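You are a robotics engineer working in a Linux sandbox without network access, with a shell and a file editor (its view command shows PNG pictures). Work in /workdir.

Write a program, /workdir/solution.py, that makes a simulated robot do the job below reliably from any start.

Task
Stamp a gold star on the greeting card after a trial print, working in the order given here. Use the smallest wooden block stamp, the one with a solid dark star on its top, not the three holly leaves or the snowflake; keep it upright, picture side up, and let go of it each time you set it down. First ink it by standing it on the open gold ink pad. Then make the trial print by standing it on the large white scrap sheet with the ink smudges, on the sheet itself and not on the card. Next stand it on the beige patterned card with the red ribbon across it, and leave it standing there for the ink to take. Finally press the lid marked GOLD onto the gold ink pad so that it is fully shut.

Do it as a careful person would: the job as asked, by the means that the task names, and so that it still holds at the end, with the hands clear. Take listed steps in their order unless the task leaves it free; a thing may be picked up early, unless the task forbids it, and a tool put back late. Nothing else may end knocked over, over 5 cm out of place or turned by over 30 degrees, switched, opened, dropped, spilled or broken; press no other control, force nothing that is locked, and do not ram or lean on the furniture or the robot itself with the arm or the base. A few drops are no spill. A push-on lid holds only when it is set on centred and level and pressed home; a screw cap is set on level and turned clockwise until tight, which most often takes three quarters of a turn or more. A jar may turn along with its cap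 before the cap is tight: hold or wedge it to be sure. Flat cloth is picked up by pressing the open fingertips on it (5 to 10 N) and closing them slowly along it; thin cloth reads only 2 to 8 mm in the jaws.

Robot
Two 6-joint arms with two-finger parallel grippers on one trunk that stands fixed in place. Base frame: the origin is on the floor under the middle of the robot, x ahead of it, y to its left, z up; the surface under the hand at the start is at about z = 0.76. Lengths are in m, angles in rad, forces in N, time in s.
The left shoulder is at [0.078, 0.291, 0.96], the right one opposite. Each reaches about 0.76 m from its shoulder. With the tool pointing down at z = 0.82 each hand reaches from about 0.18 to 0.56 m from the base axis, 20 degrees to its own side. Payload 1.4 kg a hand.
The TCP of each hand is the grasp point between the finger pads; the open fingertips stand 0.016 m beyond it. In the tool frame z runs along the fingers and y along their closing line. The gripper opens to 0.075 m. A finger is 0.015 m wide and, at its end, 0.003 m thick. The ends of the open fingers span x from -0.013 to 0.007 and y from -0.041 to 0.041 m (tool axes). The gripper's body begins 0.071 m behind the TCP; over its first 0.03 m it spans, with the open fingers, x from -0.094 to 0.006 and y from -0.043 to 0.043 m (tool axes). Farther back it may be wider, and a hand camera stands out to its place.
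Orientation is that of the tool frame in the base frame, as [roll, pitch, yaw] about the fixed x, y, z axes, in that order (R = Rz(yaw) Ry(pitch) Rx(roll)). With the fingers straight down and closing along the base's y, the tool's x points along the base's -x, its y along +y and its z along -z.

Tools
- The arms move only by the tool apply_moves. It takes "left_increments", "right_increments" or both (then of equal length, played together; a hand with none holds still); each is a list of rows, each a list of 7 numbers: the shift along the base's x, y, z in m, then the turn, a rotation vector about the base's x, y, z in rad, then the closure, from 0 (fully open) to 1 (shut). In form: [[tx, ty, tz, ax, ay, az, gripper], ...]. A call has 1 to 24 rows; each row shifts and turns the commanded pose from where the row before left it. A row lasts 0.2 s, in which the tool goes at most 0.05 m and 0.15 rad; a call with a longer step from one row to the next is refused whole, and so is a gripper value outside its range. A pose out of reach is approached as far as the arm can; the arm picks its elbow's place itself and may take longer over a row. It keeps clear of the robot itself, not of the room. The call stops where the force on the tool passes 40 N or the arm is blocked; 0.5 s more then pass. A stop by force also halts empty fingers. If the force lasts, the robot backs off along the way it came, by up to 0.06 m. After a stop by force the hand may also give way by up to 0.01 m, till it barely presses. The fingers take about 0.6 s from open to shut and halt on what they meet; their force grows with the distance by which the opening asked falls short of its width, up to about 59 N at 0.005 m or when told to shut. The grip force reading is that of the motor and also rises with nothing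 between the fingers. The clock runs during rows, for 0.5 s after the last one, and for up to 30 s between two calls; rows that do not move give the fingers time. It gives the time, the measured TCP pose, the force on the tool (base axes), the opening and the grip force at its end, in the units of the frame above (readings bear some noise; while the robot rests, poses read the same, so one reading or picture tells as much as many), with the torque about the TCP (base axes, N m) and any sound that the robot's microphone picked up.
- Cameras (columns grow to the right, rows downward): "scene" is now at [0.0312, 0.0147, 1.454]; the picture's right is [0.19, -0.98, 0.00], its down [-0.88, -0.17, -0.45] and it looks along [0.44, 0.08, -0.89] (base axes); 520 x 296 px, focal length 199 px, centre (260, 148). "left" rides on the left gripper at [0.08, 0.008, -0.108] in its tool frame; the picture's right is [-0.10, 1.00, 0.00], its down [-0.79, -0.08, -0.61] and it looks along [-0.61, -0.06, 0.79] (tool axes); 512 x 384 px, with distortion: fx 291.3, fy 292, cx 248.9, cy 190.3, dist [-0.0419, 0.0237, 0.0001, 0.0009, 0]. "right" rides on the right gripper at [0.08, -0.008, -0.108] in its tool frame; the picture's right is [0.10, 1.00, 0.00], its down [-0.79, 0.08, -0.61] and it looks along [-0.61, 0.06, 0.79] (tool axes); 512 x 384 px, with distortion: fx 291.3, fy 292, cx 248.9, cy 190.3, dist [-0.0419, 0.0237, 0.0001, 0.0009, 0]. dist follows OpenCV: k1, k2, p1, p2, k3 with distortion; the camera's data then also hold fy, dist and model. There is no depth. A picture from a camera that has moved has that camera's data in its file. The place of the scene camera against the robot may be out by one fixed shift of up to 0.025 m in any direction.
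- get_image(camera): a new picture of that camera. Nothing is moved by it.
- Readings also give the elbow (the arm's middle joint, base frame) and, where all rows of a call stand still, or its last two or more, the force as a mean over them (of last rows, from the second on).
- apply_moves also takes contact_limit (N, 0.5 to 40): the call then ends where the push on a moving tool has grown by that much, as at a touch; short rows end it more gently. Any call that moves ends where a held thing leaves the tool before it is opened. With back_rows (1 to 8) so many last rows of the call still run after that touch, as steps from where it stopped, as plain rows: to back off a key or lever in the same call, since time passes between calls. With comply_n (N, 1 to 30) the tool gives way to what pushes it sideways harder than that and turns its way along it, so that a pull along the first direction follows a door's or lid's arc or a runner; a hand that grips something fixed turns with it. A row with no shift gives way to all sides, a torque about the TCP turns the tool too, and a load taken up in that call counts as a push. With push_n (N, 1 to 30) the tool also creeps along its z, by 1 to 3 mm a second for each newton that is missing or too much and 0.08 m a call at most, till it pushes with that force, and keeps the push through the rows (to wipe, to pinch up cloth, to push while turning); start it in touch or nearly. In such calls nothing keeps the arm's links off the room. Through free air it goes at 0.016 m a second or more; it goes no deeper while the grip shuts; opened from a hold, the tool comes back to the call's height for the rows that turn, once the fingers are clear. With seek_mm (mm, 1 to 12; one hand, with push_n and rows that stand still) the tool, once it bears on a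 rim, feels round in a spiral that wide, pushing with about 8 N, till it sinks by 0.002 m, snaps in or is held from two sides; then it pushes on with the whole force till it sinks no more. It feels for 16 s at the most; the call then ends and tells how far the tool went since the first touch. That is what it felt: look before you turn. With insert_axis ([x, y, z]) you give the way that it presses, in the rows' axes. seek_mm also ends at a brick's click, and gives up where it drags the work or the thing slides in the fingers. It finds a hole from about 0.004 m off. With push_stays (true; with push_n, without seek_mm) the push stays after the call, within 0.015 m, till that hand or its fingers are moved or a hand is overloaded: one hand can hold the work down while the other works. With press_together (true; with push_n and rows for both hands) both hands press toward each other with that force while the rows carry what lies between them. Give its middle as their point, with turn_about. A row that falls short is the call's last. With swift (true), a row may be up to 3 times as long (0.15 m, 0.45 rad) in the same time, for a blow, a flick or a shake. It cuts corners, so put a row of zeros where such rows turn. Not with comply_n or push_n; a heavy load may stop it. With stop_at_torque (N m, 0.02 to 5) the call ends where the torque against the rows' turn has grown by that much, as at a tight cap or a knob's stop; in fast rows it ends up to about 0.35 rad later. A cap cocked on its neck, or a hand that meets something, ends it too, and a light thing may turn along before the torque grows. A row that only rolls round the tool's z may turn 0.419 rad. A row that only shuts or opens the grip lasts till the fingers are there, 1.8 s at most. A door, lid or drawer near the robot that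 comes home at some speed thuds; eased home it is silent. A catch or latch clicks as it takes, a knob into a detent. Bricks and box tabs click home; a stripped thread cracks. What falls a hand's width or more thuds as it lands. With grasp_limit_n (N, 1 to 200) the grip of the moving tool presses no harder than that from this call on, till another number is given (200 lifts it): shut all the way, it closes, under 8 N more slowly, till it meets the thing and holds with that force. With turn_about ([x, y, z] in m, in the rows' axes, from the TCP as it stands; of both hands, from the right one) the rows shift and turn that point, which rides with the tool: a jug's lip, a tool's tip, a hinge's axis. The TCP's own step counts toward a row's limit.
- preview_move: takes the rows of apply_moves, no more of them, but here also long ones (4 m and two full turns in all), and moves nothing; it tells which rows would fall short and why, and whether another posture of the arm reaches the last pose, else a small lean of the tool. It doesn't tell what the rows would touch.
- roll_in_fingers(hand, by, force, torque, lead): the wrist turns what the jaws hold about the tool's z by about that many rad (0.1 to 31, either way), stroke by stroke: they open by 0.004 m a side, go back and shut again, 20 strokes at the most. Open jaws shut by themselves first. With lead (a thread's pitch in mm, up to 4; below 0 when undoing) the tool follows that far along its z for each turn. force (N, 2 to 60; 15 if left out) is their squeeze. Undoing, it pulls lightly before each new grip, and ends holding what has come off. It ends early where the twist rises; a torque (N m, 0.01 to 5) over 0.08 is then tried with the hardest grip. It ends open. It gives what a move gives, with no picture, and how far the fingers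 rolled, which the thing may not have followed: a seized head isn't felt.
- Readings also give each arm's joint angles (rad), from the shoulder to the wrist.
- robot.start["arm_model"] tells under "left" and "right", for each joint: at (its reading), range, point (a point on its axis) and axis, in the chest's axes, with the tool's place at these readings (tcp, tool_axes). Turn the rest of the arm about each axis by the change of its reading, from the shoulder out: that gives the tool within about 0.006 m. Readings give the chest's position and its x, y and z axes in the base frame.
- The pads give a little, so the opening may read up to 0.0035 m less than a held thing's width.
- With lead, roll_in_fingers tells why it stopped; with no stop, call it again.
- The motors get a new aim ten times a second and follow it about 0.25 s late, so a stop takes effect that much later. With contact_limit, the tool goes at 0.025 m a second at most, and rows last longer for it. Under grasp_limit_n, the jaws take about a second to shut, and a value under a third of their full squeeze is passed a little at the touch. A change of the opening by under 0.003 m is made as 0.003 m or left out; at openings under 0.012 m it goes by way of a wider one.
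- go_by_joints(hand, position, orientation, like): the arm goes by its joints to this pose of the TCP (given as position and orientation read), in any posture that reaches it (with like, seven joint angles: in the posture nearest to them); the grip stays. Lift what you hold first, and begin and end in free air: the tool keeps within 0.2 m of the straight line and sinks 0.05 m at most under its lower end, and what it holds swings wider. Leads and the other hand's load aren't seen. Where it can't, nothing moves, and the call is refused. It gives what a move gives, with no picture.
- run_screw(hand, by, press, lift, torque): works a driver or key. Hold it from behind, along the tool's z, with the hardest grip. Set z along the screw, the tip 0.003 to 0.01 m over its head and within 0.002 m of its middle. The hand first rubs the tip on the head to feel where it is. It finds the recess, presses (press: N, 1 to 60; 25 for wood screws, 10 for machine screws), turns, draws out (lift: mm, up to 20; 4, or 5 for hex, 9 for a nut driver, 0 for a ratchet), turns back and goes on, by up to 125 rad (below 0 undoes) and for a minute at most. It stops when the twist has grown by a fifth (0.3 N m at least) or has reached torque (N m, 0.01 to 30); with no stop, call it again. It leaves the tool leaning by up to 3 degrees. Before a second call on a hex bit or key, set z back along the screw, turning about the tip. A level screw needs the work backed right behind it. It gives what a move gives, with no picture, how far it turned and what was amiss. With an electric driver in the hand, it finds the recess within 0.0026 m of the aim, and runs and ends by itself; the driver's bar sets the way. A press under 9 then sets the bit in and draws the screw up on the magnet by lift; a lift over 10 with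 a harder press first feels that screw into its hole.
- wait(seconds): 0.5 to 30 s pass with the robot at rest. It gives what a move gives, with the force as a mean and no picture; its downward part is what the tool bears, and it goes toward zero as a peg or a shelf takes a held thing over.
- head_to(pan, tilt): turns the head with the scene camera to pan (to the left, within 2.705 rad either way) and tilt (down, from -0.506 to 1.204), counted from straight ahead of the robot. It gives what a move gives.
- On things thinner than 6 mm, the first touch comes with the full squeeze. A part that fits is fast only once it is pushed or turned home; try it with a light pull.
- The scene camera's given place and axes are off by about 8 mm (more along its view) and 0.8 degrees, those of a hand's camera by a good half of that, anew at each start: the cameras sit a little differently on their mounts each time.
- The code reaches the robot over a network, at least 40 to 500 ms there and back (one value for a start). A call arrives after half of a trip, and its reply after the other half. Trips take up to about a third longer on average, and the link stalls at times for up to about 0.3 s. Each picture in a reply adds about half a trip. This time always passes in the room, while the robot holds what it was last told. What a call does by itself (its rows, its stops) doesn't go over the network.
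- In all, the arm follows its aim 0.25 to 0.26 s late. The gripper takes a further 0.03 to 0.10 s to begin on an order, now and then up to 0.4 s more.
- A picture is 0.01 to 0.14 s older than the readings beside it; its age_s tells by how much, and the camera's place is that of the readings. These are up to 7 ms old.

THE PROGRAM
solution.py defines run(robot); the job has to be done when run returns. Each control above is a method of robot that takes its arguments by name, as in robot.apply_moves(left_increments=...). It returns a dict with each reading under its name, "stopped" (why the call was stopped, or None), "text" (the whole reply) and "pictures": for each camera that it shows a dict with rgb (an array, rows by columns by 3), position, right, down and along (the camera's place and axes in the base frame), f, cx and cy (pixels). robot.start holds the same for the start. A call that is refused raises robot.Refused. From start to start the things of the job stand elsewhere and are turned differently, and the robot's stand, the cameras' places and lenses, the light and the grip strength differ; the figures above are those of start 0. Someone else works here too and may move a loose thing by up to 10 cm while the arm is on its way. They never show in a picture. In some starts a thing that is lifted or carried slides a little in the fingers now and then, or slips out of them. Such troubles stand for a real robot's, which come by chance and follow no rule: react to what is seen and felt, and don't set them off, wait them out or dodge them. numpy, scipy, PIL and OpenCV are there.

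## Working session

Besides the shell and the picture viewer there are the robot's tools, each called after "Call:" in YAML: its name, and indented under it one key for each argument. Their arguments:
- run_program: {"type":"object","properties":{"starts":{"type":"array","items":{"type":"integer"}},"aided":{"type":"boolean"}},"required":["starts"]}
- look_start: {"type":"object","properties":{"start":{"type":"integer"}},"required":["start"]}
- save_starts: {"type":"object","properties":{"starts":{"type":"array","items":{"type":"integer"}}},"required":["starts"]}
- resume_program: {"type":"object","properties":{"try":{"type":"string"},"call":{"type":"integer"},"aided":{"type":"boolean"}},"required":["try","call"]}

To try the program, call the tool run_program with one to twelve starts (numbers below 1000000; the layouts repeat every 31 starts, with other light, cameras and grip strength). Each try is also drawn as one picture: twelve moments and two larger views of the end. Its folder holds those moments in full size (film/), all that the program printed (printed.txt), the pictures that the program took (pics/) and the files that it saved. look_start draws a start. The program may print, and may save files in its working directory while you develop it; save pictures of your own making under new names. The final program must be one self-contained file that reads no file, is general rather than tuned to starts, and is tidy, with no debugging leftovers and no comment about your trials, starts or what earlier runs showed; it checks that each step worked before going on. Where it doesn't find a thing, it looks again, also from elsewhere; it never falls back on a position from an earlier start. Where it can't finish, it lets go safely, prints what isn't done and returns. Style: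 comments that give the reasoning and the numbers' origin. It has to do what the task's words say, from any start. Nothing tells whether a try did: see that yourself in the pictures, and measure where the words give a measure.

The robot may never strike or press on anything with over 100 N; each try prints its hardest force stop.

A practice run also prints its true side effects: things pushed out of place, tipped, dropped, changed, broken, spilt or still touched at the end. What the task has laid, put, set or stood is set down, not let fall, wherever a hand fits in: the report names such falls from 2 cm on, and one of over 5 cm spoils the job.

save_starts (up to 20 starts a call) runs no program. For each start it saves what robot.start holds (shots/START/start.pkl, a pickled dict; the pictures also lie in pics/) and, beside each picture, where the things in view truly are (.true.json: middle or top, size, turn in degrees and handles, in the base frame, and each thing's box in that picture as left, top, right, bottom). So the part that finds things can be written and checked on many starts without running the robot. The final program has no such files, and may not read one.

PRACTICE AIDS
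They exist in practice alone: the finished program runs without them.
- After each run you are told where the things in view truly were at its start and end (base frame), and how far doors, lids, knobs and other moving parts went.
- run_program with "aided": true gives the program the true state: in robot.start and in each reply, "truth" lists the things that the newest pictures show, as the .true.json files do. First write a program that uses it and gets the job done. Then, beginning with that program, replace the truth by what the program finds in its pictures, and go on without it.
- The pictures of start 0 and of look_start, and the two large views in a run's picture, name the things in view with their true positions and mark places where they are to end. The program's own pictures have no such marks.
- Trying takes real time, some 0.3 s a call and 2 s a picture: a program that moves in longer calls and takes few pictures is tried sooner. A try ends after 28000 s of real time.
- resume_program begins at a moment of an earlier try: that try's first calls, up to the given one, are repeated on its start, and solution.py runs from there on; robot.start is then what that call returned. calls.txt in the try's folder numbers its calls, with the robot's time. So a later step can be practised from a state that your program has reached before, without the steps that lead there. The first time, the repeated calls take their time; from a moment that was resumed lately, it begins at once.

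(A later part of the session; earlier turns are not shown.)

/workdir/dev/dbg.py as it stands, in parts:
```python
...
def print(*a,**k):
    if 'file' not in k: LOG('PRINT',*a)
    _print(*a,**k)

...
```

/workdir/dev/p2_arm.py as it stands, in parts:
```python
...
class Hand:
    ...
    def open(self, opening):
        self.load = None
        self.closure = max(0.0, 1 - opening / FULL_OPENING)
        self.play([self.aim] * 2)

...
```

```bash
cd /workdir && cat dev/p1_vision.py
```

```text
"""Ink the star stamp, make a trial print, stamp the card and shut the gold ink pad.

The arms' readings are off by millimetres and degrees, so all fine work is done relative to
the hand cameras: each thing is a small model of known size that is fitted to a picture, which
gives its place and also how the hand truly stands over the table. Every step starts from a
fresh look and ends with one. Lengths are in m and angles in rad unless a name says otherwise.
"""
import copy
import itertools
from typing import NamedTuple

import cv2
import numpy as np
from scipy.spatial.transform import Rotation

TABLE_Z = 0.76  # from the task; the cameras measure the hand's height over it anew
UP = np.array([0.0, 0.0, 1.0])
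inv = np.linalg.inv


# ---------------------------------------------------------------- frames

def turn(vector):
    return cv2.Rodrigues(np.array(vector, float))[0]


def turn_of(matrix):
    return Rotation.from_matrix(matrix).as_rotvec()


def frame(matrix=np.eye(3), place=(0, 0, 0)):
    pose = np.eye(4)
    pose[:3, :3], pose[:3, 3] = matrix, place
    return pose


def shift(x, y, z):
    return frame(place=(x, y, z))


def upright(place, yaw):
    return frame(turn(UP * yaw), place)


def apply(pose, points):
    return np.asarray(points) @ pose[:3, :3].T + pose[:3, 3]


def wrap(angle, period=2 * np.pi):
    return (angle + period / 2) % period - period / 2


def yaw_of(pose):
    return np.arctan2(pose[1, 0] - pose[0, 1], pose[0, 0] + pose[1, 1])


def toward(heading):
    return np.array([np.cos(heading), np.sin(heading), 0.0])


def apart(a, b):
    """Level distance between two poses."""
    return np.linalg.norm(a[:2, 3] - b[:2, 3])


def grid(half_x, half_y, cell, z=0.0):
    """Points of a level patch, as rows (y) by columns (x) by 3."""
    x, y = np.meshgrid(*(np.arange(-round(h / cell), round(h / cell) + 1) * cell
                         for h in (half_x, half_y)))
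    return np.stack([x, y, np.full_like(x, z)], -1)


# ---------------------------------------------------------------- pictures

RED, GREEN, BLUE = np.eye(3, dtype=np.float32)

# One open finger in the tool frame (x, y, z). The tip is as the task gives it, the rest is
# read off the hand pictures. First its outline near the tip, then the corners of its root.
FINGER_OUTLINE = np.array([[0.007, 0.0445, -0.0115], [0.007, 0.0403, 0.0157],
                           [0.007, 0.0375, 0.0157], [-0.004, 0.0375, 0.0157],
                           [-0.013, 0.0375, 0.0045]])
FINGER_ROOT = np.array([[0.007, 0.061, -0.036], [0.007, 0.064, -0.066], [-0.047, 0.0375, -0.04]])
MIRROR = np.array([1, -1, 1])
FULL_OPENING = 0.075


class View:
    """A hand camera's picture with a mask of the pixels that the gripper leaves free."""

    def __init__(self, picture):
        self.rgb = cv2.GaussianBlur(picture["rgb"].astype(np.float32), (0, 0), 0.6)
        self.focal = np.array([picture["f"], picture["fy"]])
        self.centre = np.array([picture["cx"], picture["cy"]])
        self.dist = picture["dist"]
        self.free = np.zeros(self.rgb.shape[:2], np.float32)
        self.free[2:280, 2:-2] = 1  # the gripper's body fills the rows below

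    def pixels(self, points):
        """Project points given in the camera's frame; the lens model is good to 55 degrees."""
        ray = np.clip(points[..., :2] / np.maximum(points[..., 2:], 1e-3), -1.5, 1.5)
        r2 = (ray ** 2).sum(-1, keepdims=True)
        k1, k2, p1, p2 = self.dist[:4]
        tangential = 2 * ray[..., :1] * ray[..., 1:] * [p1, p2] + (r2 + 2 * ray ** 2) * [p2, p1]
        return self.centre + self.focal * (ray * (1 + k1 * r2 + k2 * r2 ** 2) + tangential)

    def read(self, pixels):
        """Colours at these pixels, and whether each is in plain view."""
        pixels = pixels.astype(np.float32)
        return (cv2.remap(self.rgb, pixels, None, cv2.INTER_CUBIC),
                cv2.remap(self.free, pixels, None, cv2.INTER_NEAREST) > 0)

    def patch(self, pose, points):
        return self.read(self.pixels(apply(pose, points)))

    def without(self, pose, corners):
        """This view less what a convex body in this pose hides."""
        view = copy.copy(self)
        view.free = self.free.copy()
        hull = cv2.convexHull(np.round(self.pixels(apply(pose, corners))).astype(np.int32))
        cv2.fillConvexPoly(view.free, hull, 0)
        cv2.polylines(view.free, [hull], True, 0, 4)
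        return view

    def without_fingers(self, mount, opening):
        finger = np.vstack([FINGER_OUTLINE, FINGER_ROOT]) - [0, (FULL_OPENING - opening) / 2, 0]
        return self.without(inv(mount), finger).without(inv(mount), finger * MIRROR)


# ---------------------------------------------------------------- fitting a model to a picture

def improve(pose, misfit, prior, scale, steps):
    """Gauss-Newton steps on a pose; misfits well over `scale` count less (Cauchy weights)."""
    sizes = np.array([1e-4] * 3 + [3e-3] * 3)
    nudges = [frame(turn(d[3:]), d[:3]) for d in np.diag(sizes)]
    for _ in range(steps):
        weight = 1 / np.sqrt(1 + (misfit(pose) / scale) ** 2)
        here, *nudged = (np.r_[misfit(p) * weight, prior(p)]
                         for p in [pose] + [pose @ nudge for nudge in nudges])
        slopes = (np.array(nudged) - here).T / sizes
        # The damping keeps a direction that the picture leaves open from running away.
        damping = np.diag([1 / 0.02] * 3 + [1 / 0.3] * 3) ** 2
        step = -np.linalg.solve(slopes.T @ slopes + damping, slopes.T @ here)
        pose = pose @ frame(turn(step[3:]), step[:3])
    return pose


def edge(start, end, colour, spacing=0.0025, margin=0.003, either=False):
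    """Rows of (point, direction, colour, either) along a straight edge. The picture is higher in
    `colour` on the edge's left, as seen from the camera; with `either`, on one of its sides."""
    start, end = np.array(start, float), np.array(end, float)
    length = np.linalg.norm(end - start)
    along = np.linspace(margin, length - margin, max(2, int(length / spacing)))[:, None]
    direction = (end - start) / length
    return np.array([[*point, *direction, *colour, either] for point in start + along * direction])


def sides(half_x, half_y, z, x=0.0):
    """A level rectangle's sides as (start, end), anticlockwise from above."""
    corners = np.array([[x + half_x, -half_y, z], [x + half_x, half_y, z],
                        [x - half_x, half_y, z], [x - half_x, -half_y, z]])
    return [corners[[i, (i + 1) % 4]] for i in range(4)]


def slant(side, eye):
    """Tangent of the angle under which the eye sees the wall under a side; below 0, hidden."""
    outward = np.cross(side[1] - side[0], UP)
    sight = eye - side[0]
    return sight @ outward / np.linalg.norm(outward) / sight[2]


def fit_edges(view, pose, edges, prior, reaches):
    """Move a model (pose in the camera's frame) onto the picture's edges, searching `reaches`
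    pixels to either side in turn. Gives the pose, the share of the edges in view that were
    met within a pixel or 0.6 mm, and the share that is in view."""
    for reach in reaches:
        rows = edges(inv(pose)[:3, 3])
        points, colours, either = rows[:, :3], rows[:, 6:9], rows[:, 9:] > 0
        at = view.pixels(apply(pose, points))
        along = view.pixels(apply(pose, points + 1e-4 * rows[:, 3:6])) - at
        along /= np.linalg.norm(along, axis=1, keepdims=True) + 1e-12
        left = np.c_[along[:, 1], -along[:, 0]]
        offsets = np.arange(-reach - 1, reach + 1.1, 0.5)
        line = at[:, None] + offsets[:, None] * left[:, None]
        rgb, free = zip(*(view.read(line + k * along[:, None]) for k in (-1.3, 0, 1.3)))
        profile = np.einsum("nkc,nc->nk", np.mean(rgb, 0), colours)
        free = np.all(free, 0)
        rise = (profile[:, 2:] - profile[:, :-2]) * (free[:, 2:] & free[:, :-2])
        rise = np.where(either, np.abs(rise), rise)
        seen = free[:, np.abs(offsets) <= 2].all(1)
        best = np.argmax(rise[:, 1:-1], 1) + 1
        before, peak, after = (rise[np.arange(len(best)), best + k] for k in (-1, 0, 1))
        fraction = 0.5 * (before - after) / np.minimum(before - 2 * peak + after, -1e-6)
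        target = at + left * (offsets[best + 1] + 0.5 * np.clip(fraction, -1, 1))[:, None]
        # A rise of 4 grey levels a pixel stands clear of the cameras' grain.
        found = seen & (peak > 4) & (peak >= np.maximum(before, after))

        def misfit(p):
            return ((view.pixels(apply(p, points)) - target) * left).sum(1) * found

        pose = improve(pose, misfit, prior, max(0.5, reach / 4), 3)
    met = found & (np.abs(misfit(pose)) < max(1, 0.0006 * view.focal[0] / np.linalg.norm(pose[:3, 3])))
    return pose, met.sum() / max(seen.sum(), 1), seen.mean()


def standardised(values):
    return (values - values.mean()) / (values.std() + 1e-6)


def likeness(a, b):
    return float(np.mean(standardised(a) * standardised(b))) if len(a) > 20 else 0.0


def within(points, half_x, half_y, x=0.0, y=0.0):
    return (np.abs(points[..., 0] - x) < half_x) & (np.abs(points[..., 1] - y) < half_y)


def tint(rgb, white):
    """Saturation and hue of a colour against a white in the same light. The hue is 0 for red,
    about 0.4 for brown and 0.7 for gold; glare pales a colour but leaves its hue."""
    red, green, blue = np.median(rgb, 0) / np.maximum(np.median(white, 0), 1)
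    return (red - blue) / max(red, 1e-3), (green - blue) / max(red - blue, 1e-3)


# ---------------------------------------------------------------- the things

class Thing:
    """A box-like thing. Its frame has the origin in the middle of its foot, z up. Sizes are the
    things' own; the artwork on them was measured in pictures rectified to their tops."""
    cell = 0.002       # grain of the coarse search
    rim = 0.008        # width of the surroundings that belong to its look
    period = np.pi     # turn after which the drawing repeats
    colour = BLUE      # blue parts white from gold, wood and the table best

    def __init__(self):
        self.pose = None  # where it was last seen, in the base frame

    def share_in(self, view, pose):
        return view.patch(pose, grid(*self.half, 0.004, self.height))[1].mean()

    def top(self, view, pose):
        """The points of its top that are in view, and their colours."""
        points = grid(*self.half, 0.001, self.height)
        rgb, free = view.patch(pose, points)
        return points[free], rgb[free]

    def corners(self):
        return np.array([[x * self.half[0], y * self.half[1], z * self.height]
                         for x in (-1, 1) for y in (-1, 1) for z in (0, 1)])

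    def covers(self, place, margin=0.0):
        if self.pose is None:
            return np.zeros(np.shape(place)[:-1], bool)
        return within(apply(inv(self.pose), place), self.half[0] + margin, self.half[1] + margin)

    def guesses(self, view, camera, foot):
        """Likely poses, best first: the picture is laid flat onto the plane of the thing's top
        and its drawing is correlated with that in steps of 9 degrees."""
        ahead = camera[:3, 2] * [1, 1, 0]
        over = camera[2, 3] - foot - self.height
        middle = camera[:3, 3] - over * UP + 0.7 * over * ahead / np.linalg.norm(ahead)
        span = 1.1 * over + self.half[0]
        plane = grid(span, span, self.cell) + middle
        rgb, free = view.patch(inv(camera), plane)
        free = free.astype(np.float32)
        image = (rgb @ self.colour - 100) * free
        reach = np.hypot(*self.half) + self.rim
        window = grid(reach, reach, self.cell)
        best, best_yaw = np.full(free.shape, -1.0), np.zeros(free.shape)

        def summed(values, kernel):
            return cv2.filter2D(values, -1, kernel.astype(np.float32), borderType=cv2.BORDER_CONSTANT)

        for yaw in np.arange(0, self.period - 0.01, np.radians(9)):
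            points = window @ turn(UP * yaw)
            mask = within(points, self.half[0] + self.rim, self.half[1] + self.rim)
            drawn = cv2.GaussianBlur(self.drawing(points), (0, 0), 1.0) * mask
            count = summed(free, mask) + 1e-3
            image_sum, drawn_sum = summed(image, mask), summed(free, drawn)
            spread = (np.maximum(summed(image ** 2, mask) - image_sum ** 2 / count, 9 * count)
                      * np.maximum(summed(free, drawn ** 2) - drawn_sum ** 2 / count, 1e-3 * count))
            score = (summed(image, drawn) - image_sum * drawn_sum / count) / np.sqrt(spread)
            score[count < 0.6 * mask.sum()] = -1
            best_yaw[score > best] = yaw
            best = np.maximum(best, score)
        for _ in range(4):
            row, column = np.unravel_index(np.argmax(best), best.shape)
            if best[row, column] < 0.45:
                return
            yield upright([*plane[row, column, :2], foot], best_yaw[row, column])
            cv2.circle(best, (int(column), int(row)), int(min(self.half) / self.cell), -1, -1)

    def fit(self, view, pose, prior, expected):
        """The pose that the picture gives near this one, or None if it isn't this thing. A narrow
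        search comes first, since a wide one may catch on a neighbour's edge. Less is asked of a
        thing that is `expected` there, and it is sought up to 15 mm round: so far the readings
        drift over a longer move."""
        wide = (14, 9, 6, 4, 2.5, 2)
        starts = [(pose, (5, 3, 2, 2)), (pose, wide)]
        if expected:
            starts += [(pose @ shift(*0.009 * toward(angle)), wide) for angle in np.arange(6) * np.pi / 3]
        best, best_met = None, 0.7 if expected else 0.78
        for start, reaches in starts:
            fitted, met, seen = fit_edges(view, start, self.edges, prior, reaches)
            if best is None: self.quality = (met, seen)
            if met > best_met and seen > (0.18 if expected else 0.55):
                self.quality = (met, seen)
                if self.shows(view, fitted):
                    best, best_met = fitted, met
            if best_met > 0.85:
                break
        return best


class Lid(Thing):
    name = "the GOLD lid"
    half, height = (0.048, 0.034), 0.012
    period = 2 * np.pi
    # Taken across its 68 mm (the 96 don't fit), with the fingertips down on the table.
    grip_period, grip_height, grip_opening = np.pi, 0.002, FULL_OPENING
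    grip_places = (0.0, 0.02, -0.02)
    grip_doubt = 0.004             # how far the picture may correct its place in the fingers
    hover = 0.026                  # over its seat for the last look: well clear of the sponge
    band = (0.011, 0.028, -0.031)  # half sizes and middle of the label's gold band
    dot = 0.006                    # radius of the white dot in that band
    stems = (0.0157, 0.0267)       # x of the upright strokes of L and D

    def from_dot(self, points):
        return np.hypot(points[..., 0] - self.band[2], points[..., 1])

    def drawing(self, points):
        gold = within(points, *self.band) & (self.from_dot(points) > self.dot)
        lettering = within(points, 0.026, 0.006, 0.011, 0.0055)
        return np.select([gold, lettering, within(points, *self.half)], [0.1, 0.6, 1.0], 0.3)

    def edges(self, eye):
        rows = [edge(*side, -BLUE) for side in sides(*self.band[:2], self.height, self.band[2])]
        # Where a grey wall shows beside the top, neither of its two edges is dependable.
        rows += [edge(*side, BLUE, either=True) for side in sides(*self.half, self.height)
                 if slant(side, eye) < 0.03]
        if np.linalg.norm(eye) < 0.22:  # near enough to make out a stroke of 2.5 mm
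            for x in self.stems:
                rows += [edge(*(side + [0, 0.006, 0]), -BLUE, 0.001, 0.0)
                         for side in sides(0.0012, 0.0035, self.height, x)[::2]]
        for angle in np.linspace(0, 2 * np.pi, 12, endpoint=False):
            c, s = np.cos(angle), np.sin(angle)
            rows.append([[self.band[2] + self.dot * c, self.dot * s, self.height, -s, c, 0, *BLUE, False]])
        return np.vstack(rows)

    def shows(self, view, pose):
        """The RED and BROWN lids bear the same label: the band's hue tells them apart."""
        points, rgb = self.top(view, pose)
        gold = within(points, 0.009, 0.026, self.band[2]) & (self.from_dot(points) > 0.008)
        white = self.from_dot(points) < 0.004
        if gold.sum() < 100 or white.sum() < 10:
            return False
        saturation, hue = tint(rgb[gold], rgb[white])
        self.quality += (saturation, hue)
        return saturation > 0.06 and 0.54 < hue < 0.95


class Pad(Thing):
    name = "the gold ink pad"
    half, height = (0.048, 0.034), 0.0155
    ledge, lip = 0.007, 0.012   # heights of the base, where the lid seats, and of the lip inside it
    sponge = (0.040, 0.026)
    colour = 0.8 * RED - 1.2 * BLUE  # high on gold, low on the white base in light or shade
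    rim = 0.002

    def drawing(self, points):
        return within(points, *self.sponge).astype(float)

    def outline(self, eye):
        """The sponge's outline: a wall's foot if it is seen, else its top. All corners are
        rounded by about a millimetre, which moves the outlines in."""
        return [side * [1, 1, 0] + (self.lip + 0.0003) * UP if slant(side, eye) > 0 else side
                for side in sides(*self.sponge, self.height - 0.001)]

    def edges(self, eye):
        rows = []
        for inner, outer in zip(self.outline(eye), sides(*self.half, self.ledge - 0.001)):
            rows.append(edge(*inner, self.colour))
            if slant(outer, eye) > 0:
                outer[:, 2] = 0.0017
            # Seen very flat, the sponge hides the white base behind it; from close by, the foot
            # of the base's wall fades into its shadow.
            if slant(inner, eye) > -0.65 and (slant(outer, eye) < 0.1 or np.linalg.norm(eye) > 0.2):
                rows.append(edge(*outer, 1.2 * BLUE - 0.4 * RED, 0.004, 0.005))
        return np.vstack(rows)

    def shows(self, view, pose):
        """An even gold sponge, unlike the blue and green pads, inside a paler rim. The colour has
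        to change right at the outline, else the fit has caught on the shadow of the lip."""
        def redness(rgb):
            return np.log((rgb @ RED + 5).clip(1) / (rgb @ BLUE + 5).clip(1))

        points, rgb = self.top(view, pose)
        ink, rim = within(points, 0.037, 0.023), ~within(points, 0.042, 0.028)
        if ink.sum() < 60 or rim.sum() < 100:
            return False
        saturation, hue = tint(rgb[ink], rgb[rim][redness(rgb[rim]) <= np.median(redness(rgb[rim]))])
        score = likeness(redness(rgb[ink | rim]), ink[ink | rim].astype(float))
        rows = np.vstack([edge(*side, RED) for side in self.outline(inv(pose)[:3, 3])])
        inward = np.cross(UP, rows[:, None, 3:6]) * [[-0.012], [0.012]] * np.linalg.norm(pose[:3, 3])  # 3.5 px
        across, free = view.patch(pose, rows[:, None, :3] + inward)
        sharp = np.sum(free.all(1) & (np.diff(redness(across))[:, 0] > 0.15)) / max(free.all(1).sum(), 1)
        self.quality += (saturation, hue, score, sharp)
        return saturation > 0.2 and 0.4 < hue < 0.95 and score > 0.7 and sharp > 0.7


class Card(Thing):
    name = "the card"
    half, height = (0.059, 0.061), 0.001
    colour = RED - GREEN  # only its ribbon is red
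    ribbon = 0.0095       # half width; it runs along x through the middle

    def drawing(self, points):
        return within(points, self.half[0], self.ribbon).astype(float)

    def edges(self, eye):
        return np.vstack([edge(*side, -BLUE, 0.004) for side in sides(*self.half, self.height)])

    def shows(self, view, pose):
        points, rgb = self.top(view, pose)
        score = likeness(rgb @ self.colour, self.drawing(points))
        self.quality += (score,)
        return score > 0.6


class Stamp(Thing):
    name = "the star stamp"
    half, height = (0.016, 0.016), 0.024
    cell, rim = 0.001, -0.003  # only the picture on it looks the same on any ground
    period = 2 * np.pi / 5
    colour = RED
    # Taken by the upper half, clear of the ink; 8 mm of room a side keeps off its neighbours.
    grip_period, grip_height, grip_opening = np.pi / 2, 0.009, 0.048
    grip_places = (0.0,)
    grip_doubt = 0.0003        # in the hand's shadow its distance is too vague to go by
    hover = 0.014
    star_y = -0.0009           # the star's middle lies this far off the block's

    def drawing(self, points):
        """A solid star with an outline round it, on pale paper."""
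        x, y = points[..., 0], points[..., 1] - self.star_y
        angle = np.abs(wrap(np.arctan2(x, y), 2 * np.pi / 5))
        # The radius of the points of the star on whose edge this place lies.
        size = np.hypot(x, y) * (np.cos(angle) + 2.6 * np.sin(angle))
        return 1.0 - ((size < 0.00785) | ((size > 0.01075) & (size < 0.0129)))

    def edges(self, eye):
        return np.vstack([edge(*side, RED, 0.002, 0.002) for side in sides(*self.half, self.height)])

    def squareness(self, view, pose):
        """How plainly the block's square outline shows in this pose, on any ground."""
        rows = self.edges(None)
        outward = np.cross(rows[:, 3:6], UP)
        rgb, free = view.patch(pose, rows[:, None, :3] + outward[:, None] * [[-0.0035], [-0.001], [0.0012]])
        steps = np.diff(np.log(np.maximum(rgb, 1) + 10), axis=1)
        return np.mean(np.minimum(np.linalg.norm(steps, axis=2), 0.35).sum(1)[free.all(1)])

    def match(self, view, pose, prior, blur):
        """Fit the drawn star to the picture, both blurred by `blur`; gives the pose and how alike they are."""
        points = grid(*self.half, 0.0002, self.height)
        ends = np.float32([[0, 0], [0, 1], [1, 1], [1, 0]]) * (len(points) - 1)
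        corners = points[ends[:, 1].astype(int), ends[:, 0].astype(int)]
        outline = view.pixels(apply(pose, corners))
        low = np.clip(outline.min(0), 0, None).astype(int)
        window = np.s_[low[1]:int(outline[:, 1].max()), low[0]:int(outline[:, 0].max())]
        size = view.free[window].shape[::-1]
        if min(size) < 10 or outline.max(0).min() < 0:
            return pose, 0.0
        pixel = np.linalg.norm(pose[:3, 3]) / view.focal[0]

        def pictured(art, p):
            warp = cv2.getPerspectiveTransform(ends, np.float32(view.pixels(apply(p, corners)) - low))
            return cv2.warpPerspective(np.float32(art), warp, size, borderMode=cv2.BORDER_REPLICATE)

        disc = pictured(np.hypot(points[..., 0], points[..., 1] - self.star_y) < 0.012, pose) > 0.5
        mask = np.float32(disc) * view.free[window]
        if mask.sum() < 0.7 * cv2.contourArea(np.float32(outline)) * np.pi * (0.012 / 0.032) ** 2:
            return pose, 0.0

        def blurred(image, sigma):
            total, weight = (cv2.GaussianBlur(i, (0, 0), sigma)[mask > 0] for i in (image * mask, mask))
            return total / weight

        def detail(image, sigma):
            return standardised(blurred(image, sigma) - blurred(image, 0.005 / pixel))  # less the shadows

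        steepness = max((inv(pose)[2, 3] - self.height) / np.linalg.norm(pose[:3, 3]), 0.2)
        art = cv2.GaussianBlur(self.drawing(points), (0, 0), 0.35 * pixel / steepness / 0.0002)
        seen = detail(view.rgb[window] @ self.colour, blur / pixel)

        def misfit(p, lens):
            return detail(pictured(art, p), np.hypot(blur / pixel, lens)) - seen

        # The cameras differ in sharpness, and a wrong blur would pass for a wrong distance.
        lens = min(np.arange(0.4, 1.3, 0.1), key=lambda lens: np.mean(misfit(pose, lens) ** 2))
        # Neighbouring pixels err alike, so each counts for little against the prior.
        pose = improve(pose, lambda p: misfit(p, lens) * 0.2, prior, 0.33, 4)
        return pose, 1 - np.mean(misfit(pose, lens) ** 2) / 2

    def fit(self, view, pose, prior, expected):
        """The star is too fine for edges, so its picture is matched as a whole, coarse to fine."""
        for blur in (0.002, 0.001, 0.0003):
            pose, score = self.match(view, pose, prior, blur)
        self.quality = (score,)
        if score < 0.65:
            return None
        # The star fits five ways; the block's outline tells which is meant.
        star = shift(0, self.star_y, 0)
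        ways = [pose @ star @ upright((0, 0, 0), k * self.period) @ inv(star) for k in range(5)]
        pose = max(ways, key=lambda way: self.squareness(view, way) - 0.01 * np.linalg.norm(prior(way)))
        pose, score = self.match(view, pose, prior, 0.0003)
        self.quality = (score, self.squareness(view, pose))
        return pose if score > (0.72 if expected else 0.85) and self.squareness(view, pose) > 0.2 else None


class Blank(Thing):
    """A place on the scrap sheet with room for the stamp. It is told by colour, not by a shape."""
    name = "a free place on the scrap sheet"
    half, height = (0.03, 0.03), 0.0
    cell = 0.002

    def survey(self, view, camera, middle, others):
        """For the table round `middle`: its points, the room from each to anything that is seen
        not to be paper, and the share of its surroundings that is seen to be paper."""
        points = grid(0.22, 0.22, self.cell) + [*middle[:2], TABLE_Z]
        rgb, free = view.patch(inv(camera), points)
        taken = np.any([thing.covers(points, 0.003) for thing in others], 0)
        # Blue over red is 0.9 to 1.25 on the sheet, by the light and the camera, and a third
        # less on the table and the card.
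        blueness = (rgb @ BLUE) / (rgb @ RED).clip(1)
        pale = free & ~taken & (rgb @ BLUE > 35) & (blueness < 1.4)
        white = np.percentile(blueness[pale], 90) if pale.any() else 0.0
        paper = pale & (blueness > 0.82 * white) & (white > 0.88)
        # Specks, such as the core of a held stamp's shadow, don't count.
        other = cv2.morphologyEx(np.uint8(taken | free & ~paper), cv2.MORPH_OPEN, np.ones((5, 5), np.uint8))
        room = cv2.distanceTransform(1 - other, cv2.DIST_L2, 5)
        size = 2 * round(self.half[0] / self.cell) + 1
        return points, room * self.cell, cv2.blur(paper.astype(np.float32), (size, size))


def find_mount(views, nominal):
    """The camera's true place on the gripper (it is some mm and half a degree off the given
    one), from the outlines of the open fingertips. The fingers are dark in every picture, so
    the brightest of several pictures shows them against a light ground. None if they don't show."""
    view = views[0]
    view.rgb = np.max([v.rgb for v in views], 0)
    darker = -np.ones(3) / 3
    outlines = (FINGER_OUTLINE, (FINGER_OUTLINE * MIRROR)[::-1])
    rows = np.vstack([edge(a, b, darker, 0.0007, 0.0007)
                      for outline in outlines for a, b in zip(outline, outline[1:])])

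    def prior(pose):
        off = inv(nominal) @ inv(pose)
        return np.r_[off[:3, 3] / 0.005, turn_of(off[:3, :3]) / 0.003]

    fits = [fit_edges(view, shift(x, y, 0) @ inv(nominal), lambda eye: rows, prior, (14, 8, 4, 2, 2))
            for x in (-0.004, 0, 0.004) for y in (-0.004, 0, 0.004)]
    pose, met, _ = max(fits, key=lambda fit: fit[1])
    find_mount.met = met
    return inv(pose) if met > 0.7 else None
```

```bash
cd /workdir && cat dev/dbg.py dev/res.py dev/x2.py dev/lg.sh dev/build.sh; ls runs/019_start8; cat runs/019_start8/printed.txt | head -50
```

```text
# ======== dev only
np.set_printoptions(precision=1,suppress=True,linewidth=200)
class Spy:
    def __init__(s,robot):
        s.r=robot;s.start=robot.start;s.Refused=robot.Refused;s.n=0;s.truth={};s.log=[];s.upd(robot.start)
    def upd(s,r):
        for t in r.get('truth',[]) or []: s.truth[t['name']]=t
    def __getattr__(s,k):
        f=getattr(s.r,k)
        def g(**kw):
            r=f(**kw);s.n+=1;s.upd(r)
            if k!='get_image':
                extra=[l for l in r['text'].split('\n') if not l.startswith(('t:','left_','right_','chest','head','right joints','left joints'))]
                opts={a:b for a,b in kw.items() if 'increments' not in a}
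                side='left' if 'left_increments' in kw else 'right'
                if extra or opts or VERB: LOG('   #%d t=%.1f'%(s.n,r['t']),opts,np.array(r[side+'_position'])*1000,r[side+'_ft_force'],r[side+'_width'],extra)
            return r
        return g
VERB=False
_f=open('log.txt','w')
def LOG(*a):
    print(*a,file=_f);_f.flush()
def P(p): return None if p is None else '[%.1f %.1f %.1f y%.1f t%.1f]'%(*(p[:3,3]*1000-[0,0,760]),np.degrees(yaw_of(p)),np.degrees(tilt_of(p)))
def _wrap(cls,name,fmt):
    f=getattr(cls,name)
    def g(self,*a,**k):
        try: r=f(self,*a,**k)
        except Exception as e:
            if name in('look',): LOG('  ',name,'RAISES',e)
            raise
        m=fmt(self,r,*a,**k)
        if m: LOG(m)
        return r
    setattr(cls,name,g)
def _look(j,r,*w):
    h=j.hand;tp=apply(h.pose,TIPS)*1000-[0,0,760]
    return ' #%d %s tips %s h%.0f sag %s d%.1f %s %s %s'%(j.robot.n,h.side[0],tp,np.degrees(heading_of(h.pose)),np.degrees(h.sag[:2]),h.drop*1000,'OK' if r else 'MISS',
        ' '.join('%s %s q%s'%(type(t).__name__,P(t.pose),np.round(np.array(getattr(t,'quality',()),float),2).tolist()) for t in w),
        'load %s hold %s q%s'%(P(h.load.pose),h.hold[:3,3]*1000,np.round(np.array(h.load.quality,float),2).tolist()) if h.load else '')
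_wrap(Job,'look',_look)
_wrap(Job,'plan',lambda j,r,t,p:'PLAN %s -> %s: %s lean %.2f take %.0f set %.0f fwd %.3f'%(t.name,p.name,r[0].hand.side,r[0].lean,np.degrees(r[0].heading),np.degrees(r[1].heading),r[0].forward))
_wrap(Job,'close_in',lambda j,r,t,a,h,tol,**k:'  closed in %.3f off %s'%(h,(apply(raised(a(),h),TIPS)-apply(j.hand.pose,TIPS))*1000))
_print=print
def print(*a,**k):
    if 'file' not in k: LOG('PRINT',*a)
    _print(*a,**k)

def rel(j):
    T=j.robot.truth
    if 'gold ink pad lid' not in T or 'gold ink pad' not in T: return ''
    l,p=T['gold ink pad lid'],T['gold ink pad']
    d=turn(UP*-heading_of(j.hand.pose))@(np.array(l['centre'])-p['centre'])*1000
    return 'TRUE lid-pad %s dyaw %.0f tilt %s z %s pad %s %s'%(d[:2],wrap(l['yaw']-p['yaw'],180),l['tilt'],l['foot_top_z'],p['centre'][:2],p['yaw'])
_wrap(Job,'look',lambda j,r,*w:'        '+rel(j) if j.lid in w and j.lid not in j.on_table and j.robot.truth else None)
for _n in ('lay_lid','ease_lid_in','press_lid','recover','set_down'): _wrap(Job,_n,lambda j,r,*a,_n=_n:'DONE '+_n)
_wrap(Job,'stamp_is_on',lambda j,r,p:'STAMP ON %s %s rel %s'%(p.name,r,P(raised(inv(p.pose)@j.stamp.pose,0.76))))

import pickle
_sf=open('states.pkl','wb')
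_look0=Job.look
def _look1(j,*w):
    h=j.hand;T=dict(stamp=j.stamp,pad=j.pad,lid=j.lid,card=j.card,blank=j.blank);N={id(v):k for k,v in T.items()}
    st=dict(n=j.robot.n+1,side=h.side,read=h.read,sag=h.sag,drop=h.drop,mount=h.mount,gauged=h.gauged,opening=h.opening,load=N.get(id(h.load)),hold=None if h.hold is None else h.hold.copy(),
        poses={k:v.pose for k,v in T.items()},on_table=[N[id(t)] for t in j.on_table],wanted=[N[id(t)] for t in w])
    st['ok']=None
    try:
        st['ok']=_look0(j,*w);return st['ok']
    finally:
        st['after']={k:v.pose for k,v in T.items()};st['truth']=dict(j.robot.truth);st['hold2']=h.hold;pickle.dump(st,_sf);_sf.flush()
Job.look=_look1
_run=run
def run(robot):
    pickle.dump({k:v for k,v in robot.start.items()},open('start.pkl','wb'))
    _run(Spy(robot))

# ======== dev: rebuild a Job when resuming
import types
def resumed(robot,rundir,call):
    S={};f=open('/workdir/'+rundir+'/states.pkl','rb')
    while True:
        try: s=pickle.load(f);S[s['n']]=s
        except EOFError: break
    st=S[max(n for n in S if n<=call)]
    now=robot.start;spy=Spy(robot);spy.start=pickle.load(open('/workdir/'+rundir+'/start.pkl','rb'));spy.n=call
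    j=Job(spy)
    for h in j.hands:
        o=[S[n] for n in S if n<=call and S[n]['side']==h.side]
        if o:
            for k in ('sag','drop','mount','gauged'): setattr(h,k,o[-1][k])
        h.note(now);h.aim=h.read;h.parked=h.side!=st['side'];h.closure=max(0,1-h.opening/0.075) if h.opening>0.001 else 1.0
    h=j.hand=getattr(j,st['side'])
    for k,v in st['after'].items(): getattr(j,k).pose=v
    j.on_table=[getattr(j,k) for k in st['on_table']]
    return j
def run(robot):
    global VERB
    j=resumed(robot,'runs/019_start8',205);h=j.hand;lid=j.lid;VERB=True
    def tr(tag):
        j.look(lid);LOG(tag,rel(j))
    tr('after16')
    for f in (16,22,28,35):
        try: h.press(f)
        except Trouble as t: LOG('T',t)
        tr('after%d'%f)
    h.rise(0.05);tr('up')
#!/bin/bash
# usage: lg.sh rundir [from-pattern] [width]
grep -A2000 -m1 "${2:-.}" $1/log.txt | grep -v grasp_limit | sed -e 's/ sag \[[^]]*\] d[-0-9.]*//' | cut -c1-${3:-150}
#!/bin/bash
# usage: build.sh parts...
cd /workdir; cat dev/p1_vision.py dev/p2_arm.py "$@" > solution.py; python3 -c "import ast;ast.parse(open('solution.py').read())"
calls.txt
film
film.png
log.txt
pics
printed.txt
solution.py
start.pkl
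states.pkl
Beginning again: the GOLD lid didn't snap home.
Done: the stamp stands on the card and the ink pad is shut.
```

```bash
cd /workdir && for s in 1 2 6 8 15 21; do echo "=== $s"; dev/lg.sh runs/019_start$s "DONE lay_lid" 170 | grep -E "TRUE|heard|DONE|PRINT|snap" | head -40; done
```

```text
=== 1
DONE lay_lid
        TRUE lid-pad [0. 0.] dyaw 0 tilt 0 z [0.769, 0.781] pad [0.496, -0.111] 23.0
        TRUE lid-pad [0. 0.] dyaw 0 tilt 0 z [0.769, 0.781] pad [0.496, -0.111] 23.0
        TRUE lid-pad [0. 0.] dyaw 0 tilt 0 z [0.769, 0.781] pad [0.497, -0.113] 22.0
DONE ease_lid_in
        TRUE lid-pad [0. 0.] dyaw 1 tilt 0 z [0.769, 0.781] pad [0.495, -0.113] 22.0
        TRUE lid-pad [0. 0.] dyaw 1 tilt 0 z [0.769, 0.781] pad [0.495, -0.113] 22.0
        TRUE lid-pad [0. 0.] dyaw 1 tilt 0 z [0.769, 0.781] pad [0.495, -0.113] 22.0
        TRUE lid-pad [0. 0.] dyaw 1 tilt 0 z [0.769, 0.781] pad [0.495, -0.113] 22.0
   #154 t=252.5 {} [ 495.  -112.   793.5] [-3.9, -2.4, 14.7] 0.0 ['heard: snap']
DONE press_lid
DONE recover
PRINT Done: the stamp stands on the card and the ink pad is shut.
DONE recover
=== 2
DONE lay_lid
        TRUE lid-pad [0. 0.] dyaw 0 tilt 0 z [0.769, 0.781] pad [0.553, -0.104] 63.0
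        TRUE lid-pad [0. 0.] dyaw 0 tilt 0 z [0.769, 0.781] pad [0.554, -0.104] 63.0
        TRUE lid-pad [0. 0.] dyaw 0 tilt 0 z [0.769, 0.781] pad [0.554, -0.104] 63.0
        TRUE lid-pad [0. 0.] dyaw 0 tilt 0 z [0.769, 0.781] pad [0.554, -0.104] 63.0
        TRUE lid-pad [0. 0.] dyaw 0 tilt 0 z [0.769, 0.781] pad [0.554, -0.104] 63.0
        TRUE lid-pad [0. 0.] dyaw 0 tilt 0 z [0.769, 0.781] pad [0.554, -0.104] 63.0
DONE ease_lid_in
        TRUE lid-pad [-1.3  0.5] dyaw 0 tilt 0 z [0.769, 0.781] pad [0.554, -0.105] 63.0
        TRUE lid-pad [-1.3 -0.5] dyaw 0 tilt 0 z [0.769, 0.781] pad [0.554, -0.105] 63.0
        TRUE lid-pad [-1.3 -0.6] dyaw 0 tilt 0 z [0.769, 0.781] pad [0.554, -0.105] 63.0
        TRUE lid-pad [-1.3 -0.6] dyaw 0 tilt 0 z [0.769, 0.781] pad [0.554, -0.105] 63.0
        TRUE lid-pad [-1.3 -0.6] dyaw 0 tilt 0 z [0.769, 0.781] pad [0.554, -0.105] 63.0
   #177 t=329.8 {} [554.2 -98.6 801.7] [4.2, 1.6, 2.2] 0.0 ['heard: snap']
DONE press_lid
DONE recover
PRINT Done: the stamp stands on the card and the ink pad is shut.
DONE recover
=== 6
DONE lay_lid
        TRUE lid-pad [ 0.4 -3. ] dyaw 0 tilt 2 z [0.769, 0.783] pad [0.543, -0.084] -9.0
        TRUE lid-pad [ 0.4 -3. ] dyaw 0 tilt 2 z [0.769, 0.783] pad [0.543, -0.084] -9.0
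        TRUE lid-pad [ 0.4 -3. ] dyaw 0 tilt 2 z [0.769, 0.783] pad [0.543, -0.084] -9.0
        TRUE lid-pad [0. 0.] dyaw 0 tilt 0 z [0.769, 0.781] pad [0.543, -0.087] -9.0
        TRUE lid-pad [0. 0.] dyaw 0 tilt 0 z [0.769, 0.781] pad [0.543, -0.087] -9.0
        TRUE lid-pad [0. 0.] dyaw 0 tilt 0 z [0.769, 0.781] pad [0.543, -0.087] -9.0
DONE ease_lid_in
        TRUE lid-pad [0. 0.] dyaw 0 tilt 0 z [0.769, 0.781] pad [0.542, -0.086] -9.0
        TRUE lid-pad [0. 0.] dyaw 0 tilt 0 z [0.769, 0.781] pad [0.542, -0.086] -9.0
        TRUE lid-pad [0. 0.] dyaw 0 tilt 0 z [0.769, 0.781] pad [0.542, -0.086] -9.0
   #166 t=307.2 {} [540.8 -90.  791.9] [-0.4, 0.1, 14.7] 0.0 ['heard: snap']
DONE press_lid
DONE recover
PRINT Done: the stamp stands on the card and the ink pad is shut.
DONE recover
=== 8
DONE lay_lid
        TRUE lid-pad [ 4.  -0.1] dyaw 1 tilt 3 z [0.767, 0.783] pad [0.52, -0.062] 93.0
        TRUE lid-pad [ 4.  -0.1] dyaw 1 tilt 3 z [0.767, 0.783] pad [0.52, -0.062] 93.0
        TRUE lid-pad [4.  0.9] dyaw 1 tilt 3 z [0.767, 0.783] pad [0.521, -0.062] 93.0
        TRUE lid-pad [4.  0.9] dyaw 1 tilt 3 z [0.767, 0.783] pad [0.521, -0.062] 93.0
DONE ease_lid_in
        TRUE lid-pad [ 4.  -0.1] dyaw 1 tilt 3 z [0.767, 0.783] pad [0.522, -0.062] 93.0
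        TRUE lid-pad [1.9 3.5] dyaw 1 tilt 3 z [0.767, 0.783] pad [0.522, -0.062] 93.0
        TRUE lid-pad [1.8 3.5] dyaw 1 tilt 3 z [0.767, 0.783] pad [0.522, -0.062] 93.0
DONE press_lid
PRINT Beginning again: the GOLD lid didn't snap home.
DONE recover
        TRUE lid-pad [1.9 3.5] dyaw 1 tilt 3 z [0.767, 0.783] pad [0.522, -0.062] 93.0
        TRUE lid-pad [ 4.  -0.1] dyaw 1 tilt 3 z [0.767, 0.783] pad [0.522, -0.062] 93.0
        TRUE lid-pad [ 4.  -0.1] dyaw 1 tilt 3 z [0.767, 0.783] pad [0.522, -0.062] 93.0
        TRUE lid-pad [ 4.  -0.1] dyaw 1 tilt 3 z [0.767, 0.783] pad [0.522, -0.062] 93.0
        TRUE lid-pad [ 4.  -0.1] dyaw 1 tilt 3 z [0.767, 0.783] pad [0.522, -0.062] 93.0
        TRUE lid-pad [ 5.  -0.1] dyaw 1 tilt 3 z [0.767, 0.783] pad [0.523, -0.062] 93.0
        TRUE lid-pad [ 5.  -0.1] dyaw 1 tilt 3 z [0.767, 0.783] pad [0.523, -0.062] 93.0
DONE ease_lid_in
        TRUE lid-pad [0. 0.] dyaw -1 tilt 0 z [0.769, 0.781] pad [0.524, -0.061] 94.0
        TRUE lid-pad [0. 0.] dyaw -1 tilt 0 z [0.769, 0.781] pad [0.524, -0.061] 94.0
        TRUE lid-pad [0. 0.] dyaw -1 tilt 0 z [0.769, 0.781] pad [0.524, -0.061] 94.0
   #204 t=364.7 {} [519.6 -64.5 794. ] [1.7, -0.6, 16.0] 0.0 ['heard: snap']
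DONE press_lid
DONE recover
PRINT Done: the stamp stands on the card and the ink pad is shut.
DONE recover
=== 15
DONE lay_lid
        TRUE lid-pad [-1.3  2.9] dyaw -1 tilt 2 z [0.769, 0.783] pad [0.557, -0.079] -2.0
PRINT Beginning again: the GOLD lid doesn't lie square on the pad.
DONE recover
        TRUE lid-pad [0.4 3.1] dyaw -1 tilt 2 z [0.769, 0.783] pad [0.557, -0.079] -2.0
        TRUE lid-pad [-1.3  2.9] dyaw -1 tilt 2 z [0.769, 0.783] pad [0.557, -0.079] -2.0
        TRUE lid-pad [-1.3  2.9] dyaw -1 tilt 2 z [0.769, 0.783] pad [0.557, -0.079] -2.0
        TRUE lid-pad [-1.3  2.9] dyaw -1 tilt 2 z [0.769, 0.783] pad [0.559, -0.079] -2.0
        TRUE lid-pad [-1.3  2.9] dyaw -1 tilt 2 z [0.769, 0.783] pad [0.559, -0.079] -2.0
        TRUE lid-pad [-1.3  2.9] dyaw 0 tilt 2 z [0.769, 0.783] pad [0.559, -0.079] -2.0
        TRUE lid-pad [-1.3  2.9] dyaw 0 tilt 2 z [0.769, 0.783] pad [0.559, -0.079] -2.0
        TRUE lid-pad [-1.3  2.9] dyaw 0 tilt 2 z [0.769, 0.783] pad [0.559, -0.079] -2.0
        TRUE lid-pad [-1.2  1.9] dyaw 0 tilt 2 z [0.769, 0.783] pad [0.56, -0.079] -2.0
        TRUE lid-pad [-1.3  2.9] dyaw 0 tilt 2 z [0.769, 0.783] pad [0.561, -0.08] -2.0
        TRUE lid-pad [-1.3  2.9] dyaw 0 tilt 2 z [0.769, 0.783] pad [0.562, -0.08] -2.0
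        TRUE lid-pad [-1.3  2.9] dyaw 0 tilt 2 z [0.769, 0.783] pad [0.562, -0.08] -2.0
        TRUE lid-pad [-1.3  2.9] dyaw 0 tilt 2 z [0.769, 0.783] pad [0.564, -0.081] -2.0
        TRUE lid-pad [-1.2  1.9] dyaw 0 tilt 2 z [0.769, 0.783] pad [0.564, -0.081] -2.0
        TRUE lid-pad [0. 0.] dyaw 0 tilt 0 z [0.769, 0.781] pad [0.566, -0.082] -2.0
        TRUE lid-pad [0. 0.] dyaw 0 tilt 0 z [0.769, 0.781] pad [0.566, -0.082] -2.0
        TRUE lid-pad [0. 0.] dyaw 0 tilt 0 z [0.769, 0.781] pad [0.566, -0.082] -2.0
   #195 t=372.7 {} [565.9 -72.8 791.2] [-4.0, -1.6, 0.2] 0.0752 ['heard: snap']
DONE ease_lid_in
        TRUE lid-pad [0. 0.] dyaw -1 tilt 0 z [0.769, 0.781] pad [0.569, -0.084] -1.0
        TRUE lid-pad [0. 0.] dyaw -1 tilt 0 z [0.769, 0.781] pad [0.569, -0.084] -1.0
        TRUE lid-pad [0. 0.] dyaw -1 tilt 0 z [0.769, 0.781] pad [0.569, -0.084] -1.0
        TRUE lid-pad [0. 0.] dyaw -1 tilt 0 z [0.769, 0.781] pad [0.569, -0.084] -1.0
        TRUE lid-pad [0. 0.] dyaw -1 tilt 0 z [0.769, 0.781] pad [0.569, -0.084] -1.0
        TRUE lid-pad [0. 0.] dyaw -1 tilt 0 z [0.769, 0.781] pad [0.569, -0.084] -1.0
        TRUE lid-pad [0. 0.] dyaw -1 tilt 0 z [0.769, 0.781] pad [0.569, -0.084] -1.0
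DONE press_lid
DONE recover
PRINT Done: the stamp stands on the card and the ink pad is shut.
DONE recover
=== 21
DONE lay_lid
        TRUE lid-pad [0. 0.] dyaw 0 tilt 0 z [0.769, 0.781] pad [0.542, -0.063] 46.0
        TRUE lid-pad [0. 0.] dyaw 0 tilt 0 z [0.769, 0.781] pad [0.542, -0.063] 46.0
        TRUE lid-pad [0. 0.] dyaw 0 tilt 0 z [0.769, 0.781] pad [0.542, -0.063] 46.0
        TRUE lid-pad [0. 0.] dyaw 0 tilt 0 z [0.769, 0.781] pad [0.543, -0.064] 46.0
        TRUE lid-pad [0. 0.] dyaw 0 tilt 0 z [0.769, 0.781] pad [0.543, -0.064] 46.0
        TRUE lid-pad [0. 0.] dyaw 0 tilt 0 z [0.769, 0.781] pad [0.543, -0.064] 46.0
DONE ease_lid_in
        TRUE lid-pad [0. 0.] dyaw 0 tilt 0 z [0.769, 0.781] pad [0.541, -0.064] 46.0
        TRUE lid-pad [0. 0.] dyaw 0 tilt 0 z [0.769, 0.781] pad [0.541, -0.064] 46.0
        TRUE lid-pad [0. 0.] dyaw 0 tilt 0 z [0.769, 0.781] pad [0.541, -0.064] 46.0
        TRUE lid-pad [0. 0.] dyaw 0 tilt 0 z [0.769, 0.781] pad [0.541, -0.064] 46.0
   #175 t=298.4 {} [537.2 -57.9 796.5] [-3.3, -1.8, 13.4] 0.0 ['heard: snap']
DONE press_lid
DONE recover
PRINT Done: the stamp stands on the card and the ink pad is shut.
DONE recover
```

```bash
cd /workdir && cat runs/020_start8/log.txt | cut -c1-220; python3 - <<'E'
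import json,glob
f=sorted(glob.glob('/workdir/shots/0/pics/*.true.json'))
print(f)
for t in json.load(open(f[0])) if f else []:
    print(t)
E
```

```text
 #206 r tips [523.5 -62.4  22.1] h27 sag [-1.8 -0.7] d0.1 OK Lid [523.1 -61.1 7.0 y90.3 t0.7] q[0.97, 0.83, 0.77, 0.67] 
        TRUE lid-pad [0. 0.] dyaw -1 tilt 0 z [0.769, 0.781] pad [0.524, -0.061] 94.0
after16 TRUE lid-pad [0. 0.] dyaw -1 tilt 0 z [0.769, 0.781] pad [0.524, -0.061] 94.0
   #207 t=370.8 {} [520.5 -64.4 794.1] [-1.5, -0.6, 14.6] 0.0 []
   #208 t=373.5 {} [521.9 -63.4 798.2] [10.5, 5.1, 1.3] 0.0 []
 #209 r tips [523.7 -62.6  22.1] h27 sag [-1.8 -0.7] d0.1 OK Lid [523.2 -61.4 7.3 y90.2 t0.8] q[0.97, 0.83, 0.76, 0.67] 
        TRUE lid-pad [0. 0.] dyaw -1 tilt 0 z [0.769, 0.781] pad [0.524, -0.061] 94.0
after16 TRUE lid-pad [0. 0.] dyaw -1 tilt 0 z [0.769, 0.781] pad [0.524, -0.061] 94.0
   #210 t=377.5 {} [519.6 -64.9 792.7] [1.3, 0.5, 20.6] 0.0 []
   #211 t=380.7 {} [521.5 -63.9 797.7] [3.9, 1.6, 0.3] 0.0 []
 #212 r tips [523.3 -63.1  21.6] h27 sag [-1.8 -0.7] d0.1 OK Lid [523.3 -61.7 6.8 y90.2 t0.7] q[0.96, 0.83, 0.77, 0.67] 
        TRUE lid-pad [0. 0.] dyaw -1 tilt 0 z [0.769, 0.781] pad [0.524, -0.061] 94.0
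after22 TRUE lid-pad [0. 0.] dyaw -1 tilt 0 z [0.769, 0.781] pad [0.524, -0.061] 94.0
   #213 t=385.2 {} [518.2 -67.  789.7] [-2.5, -1.5, 26.4] 0.0 []
   #214 t=389.1 {} [521.7 -64.2 798.1] [10.5, 6.0, 1.3] 0.0 []
 #215 r tips [523.5 -63.5  22. ] h27 sag [-1.8 -0.7] d0.1 OK Lid [523.5 -62.0 7.2 y90.1 t0.8] q[0.96, 0.83, 0.76, 0.67] 
        TRUE lid-pad [0. 0.] dyaw -1 tilt 0 z [0.769, 0.781] pad [0.524, -0.061] 94.0
after28 TRUE lid-pad [0. 0.] dyaw -1 tilt 0 z [0.769, 0.781] pad [0.524, -0.061] 94.0
   #216 t=394.0 {} [521.2 -65.3 796.6] [-3.5, -1.1, 3.4] 0.0 ['stops so far: 1', 'stopped in row 20 (right hand): the arm was blocked (hand on something outside); the commanded pose is now the measured one']
T the right arm fell short: stopped in row 20 (right hand): the arm was blocked (hand on something outside); the commanded pose is now the measured one
 #217 r tips [522.9 -64.6  20.5] h27 sag [-1.8 -0.7] d0.1 OK Lid [523.8 -62.8 5.7 y90.2 t0.7] q[0.98, 0.83, 0.77, 0.67] 
        TRUE lid-pad [-0.9  0.5] dyaw -1 tilt 0 z [0.769, 0.781] pad [0.525, -0.061] 94.0
after35 TRUE lid-pad [-0.9  0.5] dyaw -1 tilt 0 z [0.769, 0.781] pad [0.525, -0.061] 94.0
   #218 t=395.8 {} [515.  -68.8 813.7] [-6.9, -2.9, -1.3] 0.0 ['stops so far: 1']
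   #219 t=397.0 {} [510.9 -70.4 818.6] [-3.4, -1.5, -0.9] 0.0 ['stops so far: 1']
   #220 t=398.1 {} [508.9 -71.3 822. ] [-6.1, -1.8, 0.1] 0.0 ['stops so far: 1']
 #221 r tips [509.7 -71.1  45.8] h27 sag [-1.8 -0.7] d0.1 OK Lid [524.8 -62.5 6.2 y90.1 t1.6] q[0.96, 0.83, 0.77, 0.67] 
        TRUE lid-pad [-0.9  0.5] dyaw -1 tilt 0 z [0.769, 0.781] pad [0.525, -0.061] 94.0
up TRUE lid-pad [-0.9  0.5] dyaw -1 tilt 0 z [0.769, 0.781] pad [0.525, -0.061] 94.0
['/workdir/shots/0/pics/000_left.true.json', '/workdir/shots/0/pics/000_right.true.json', '/workdir/shots/0/pics/000_scene.true.json']
time_s
things
```

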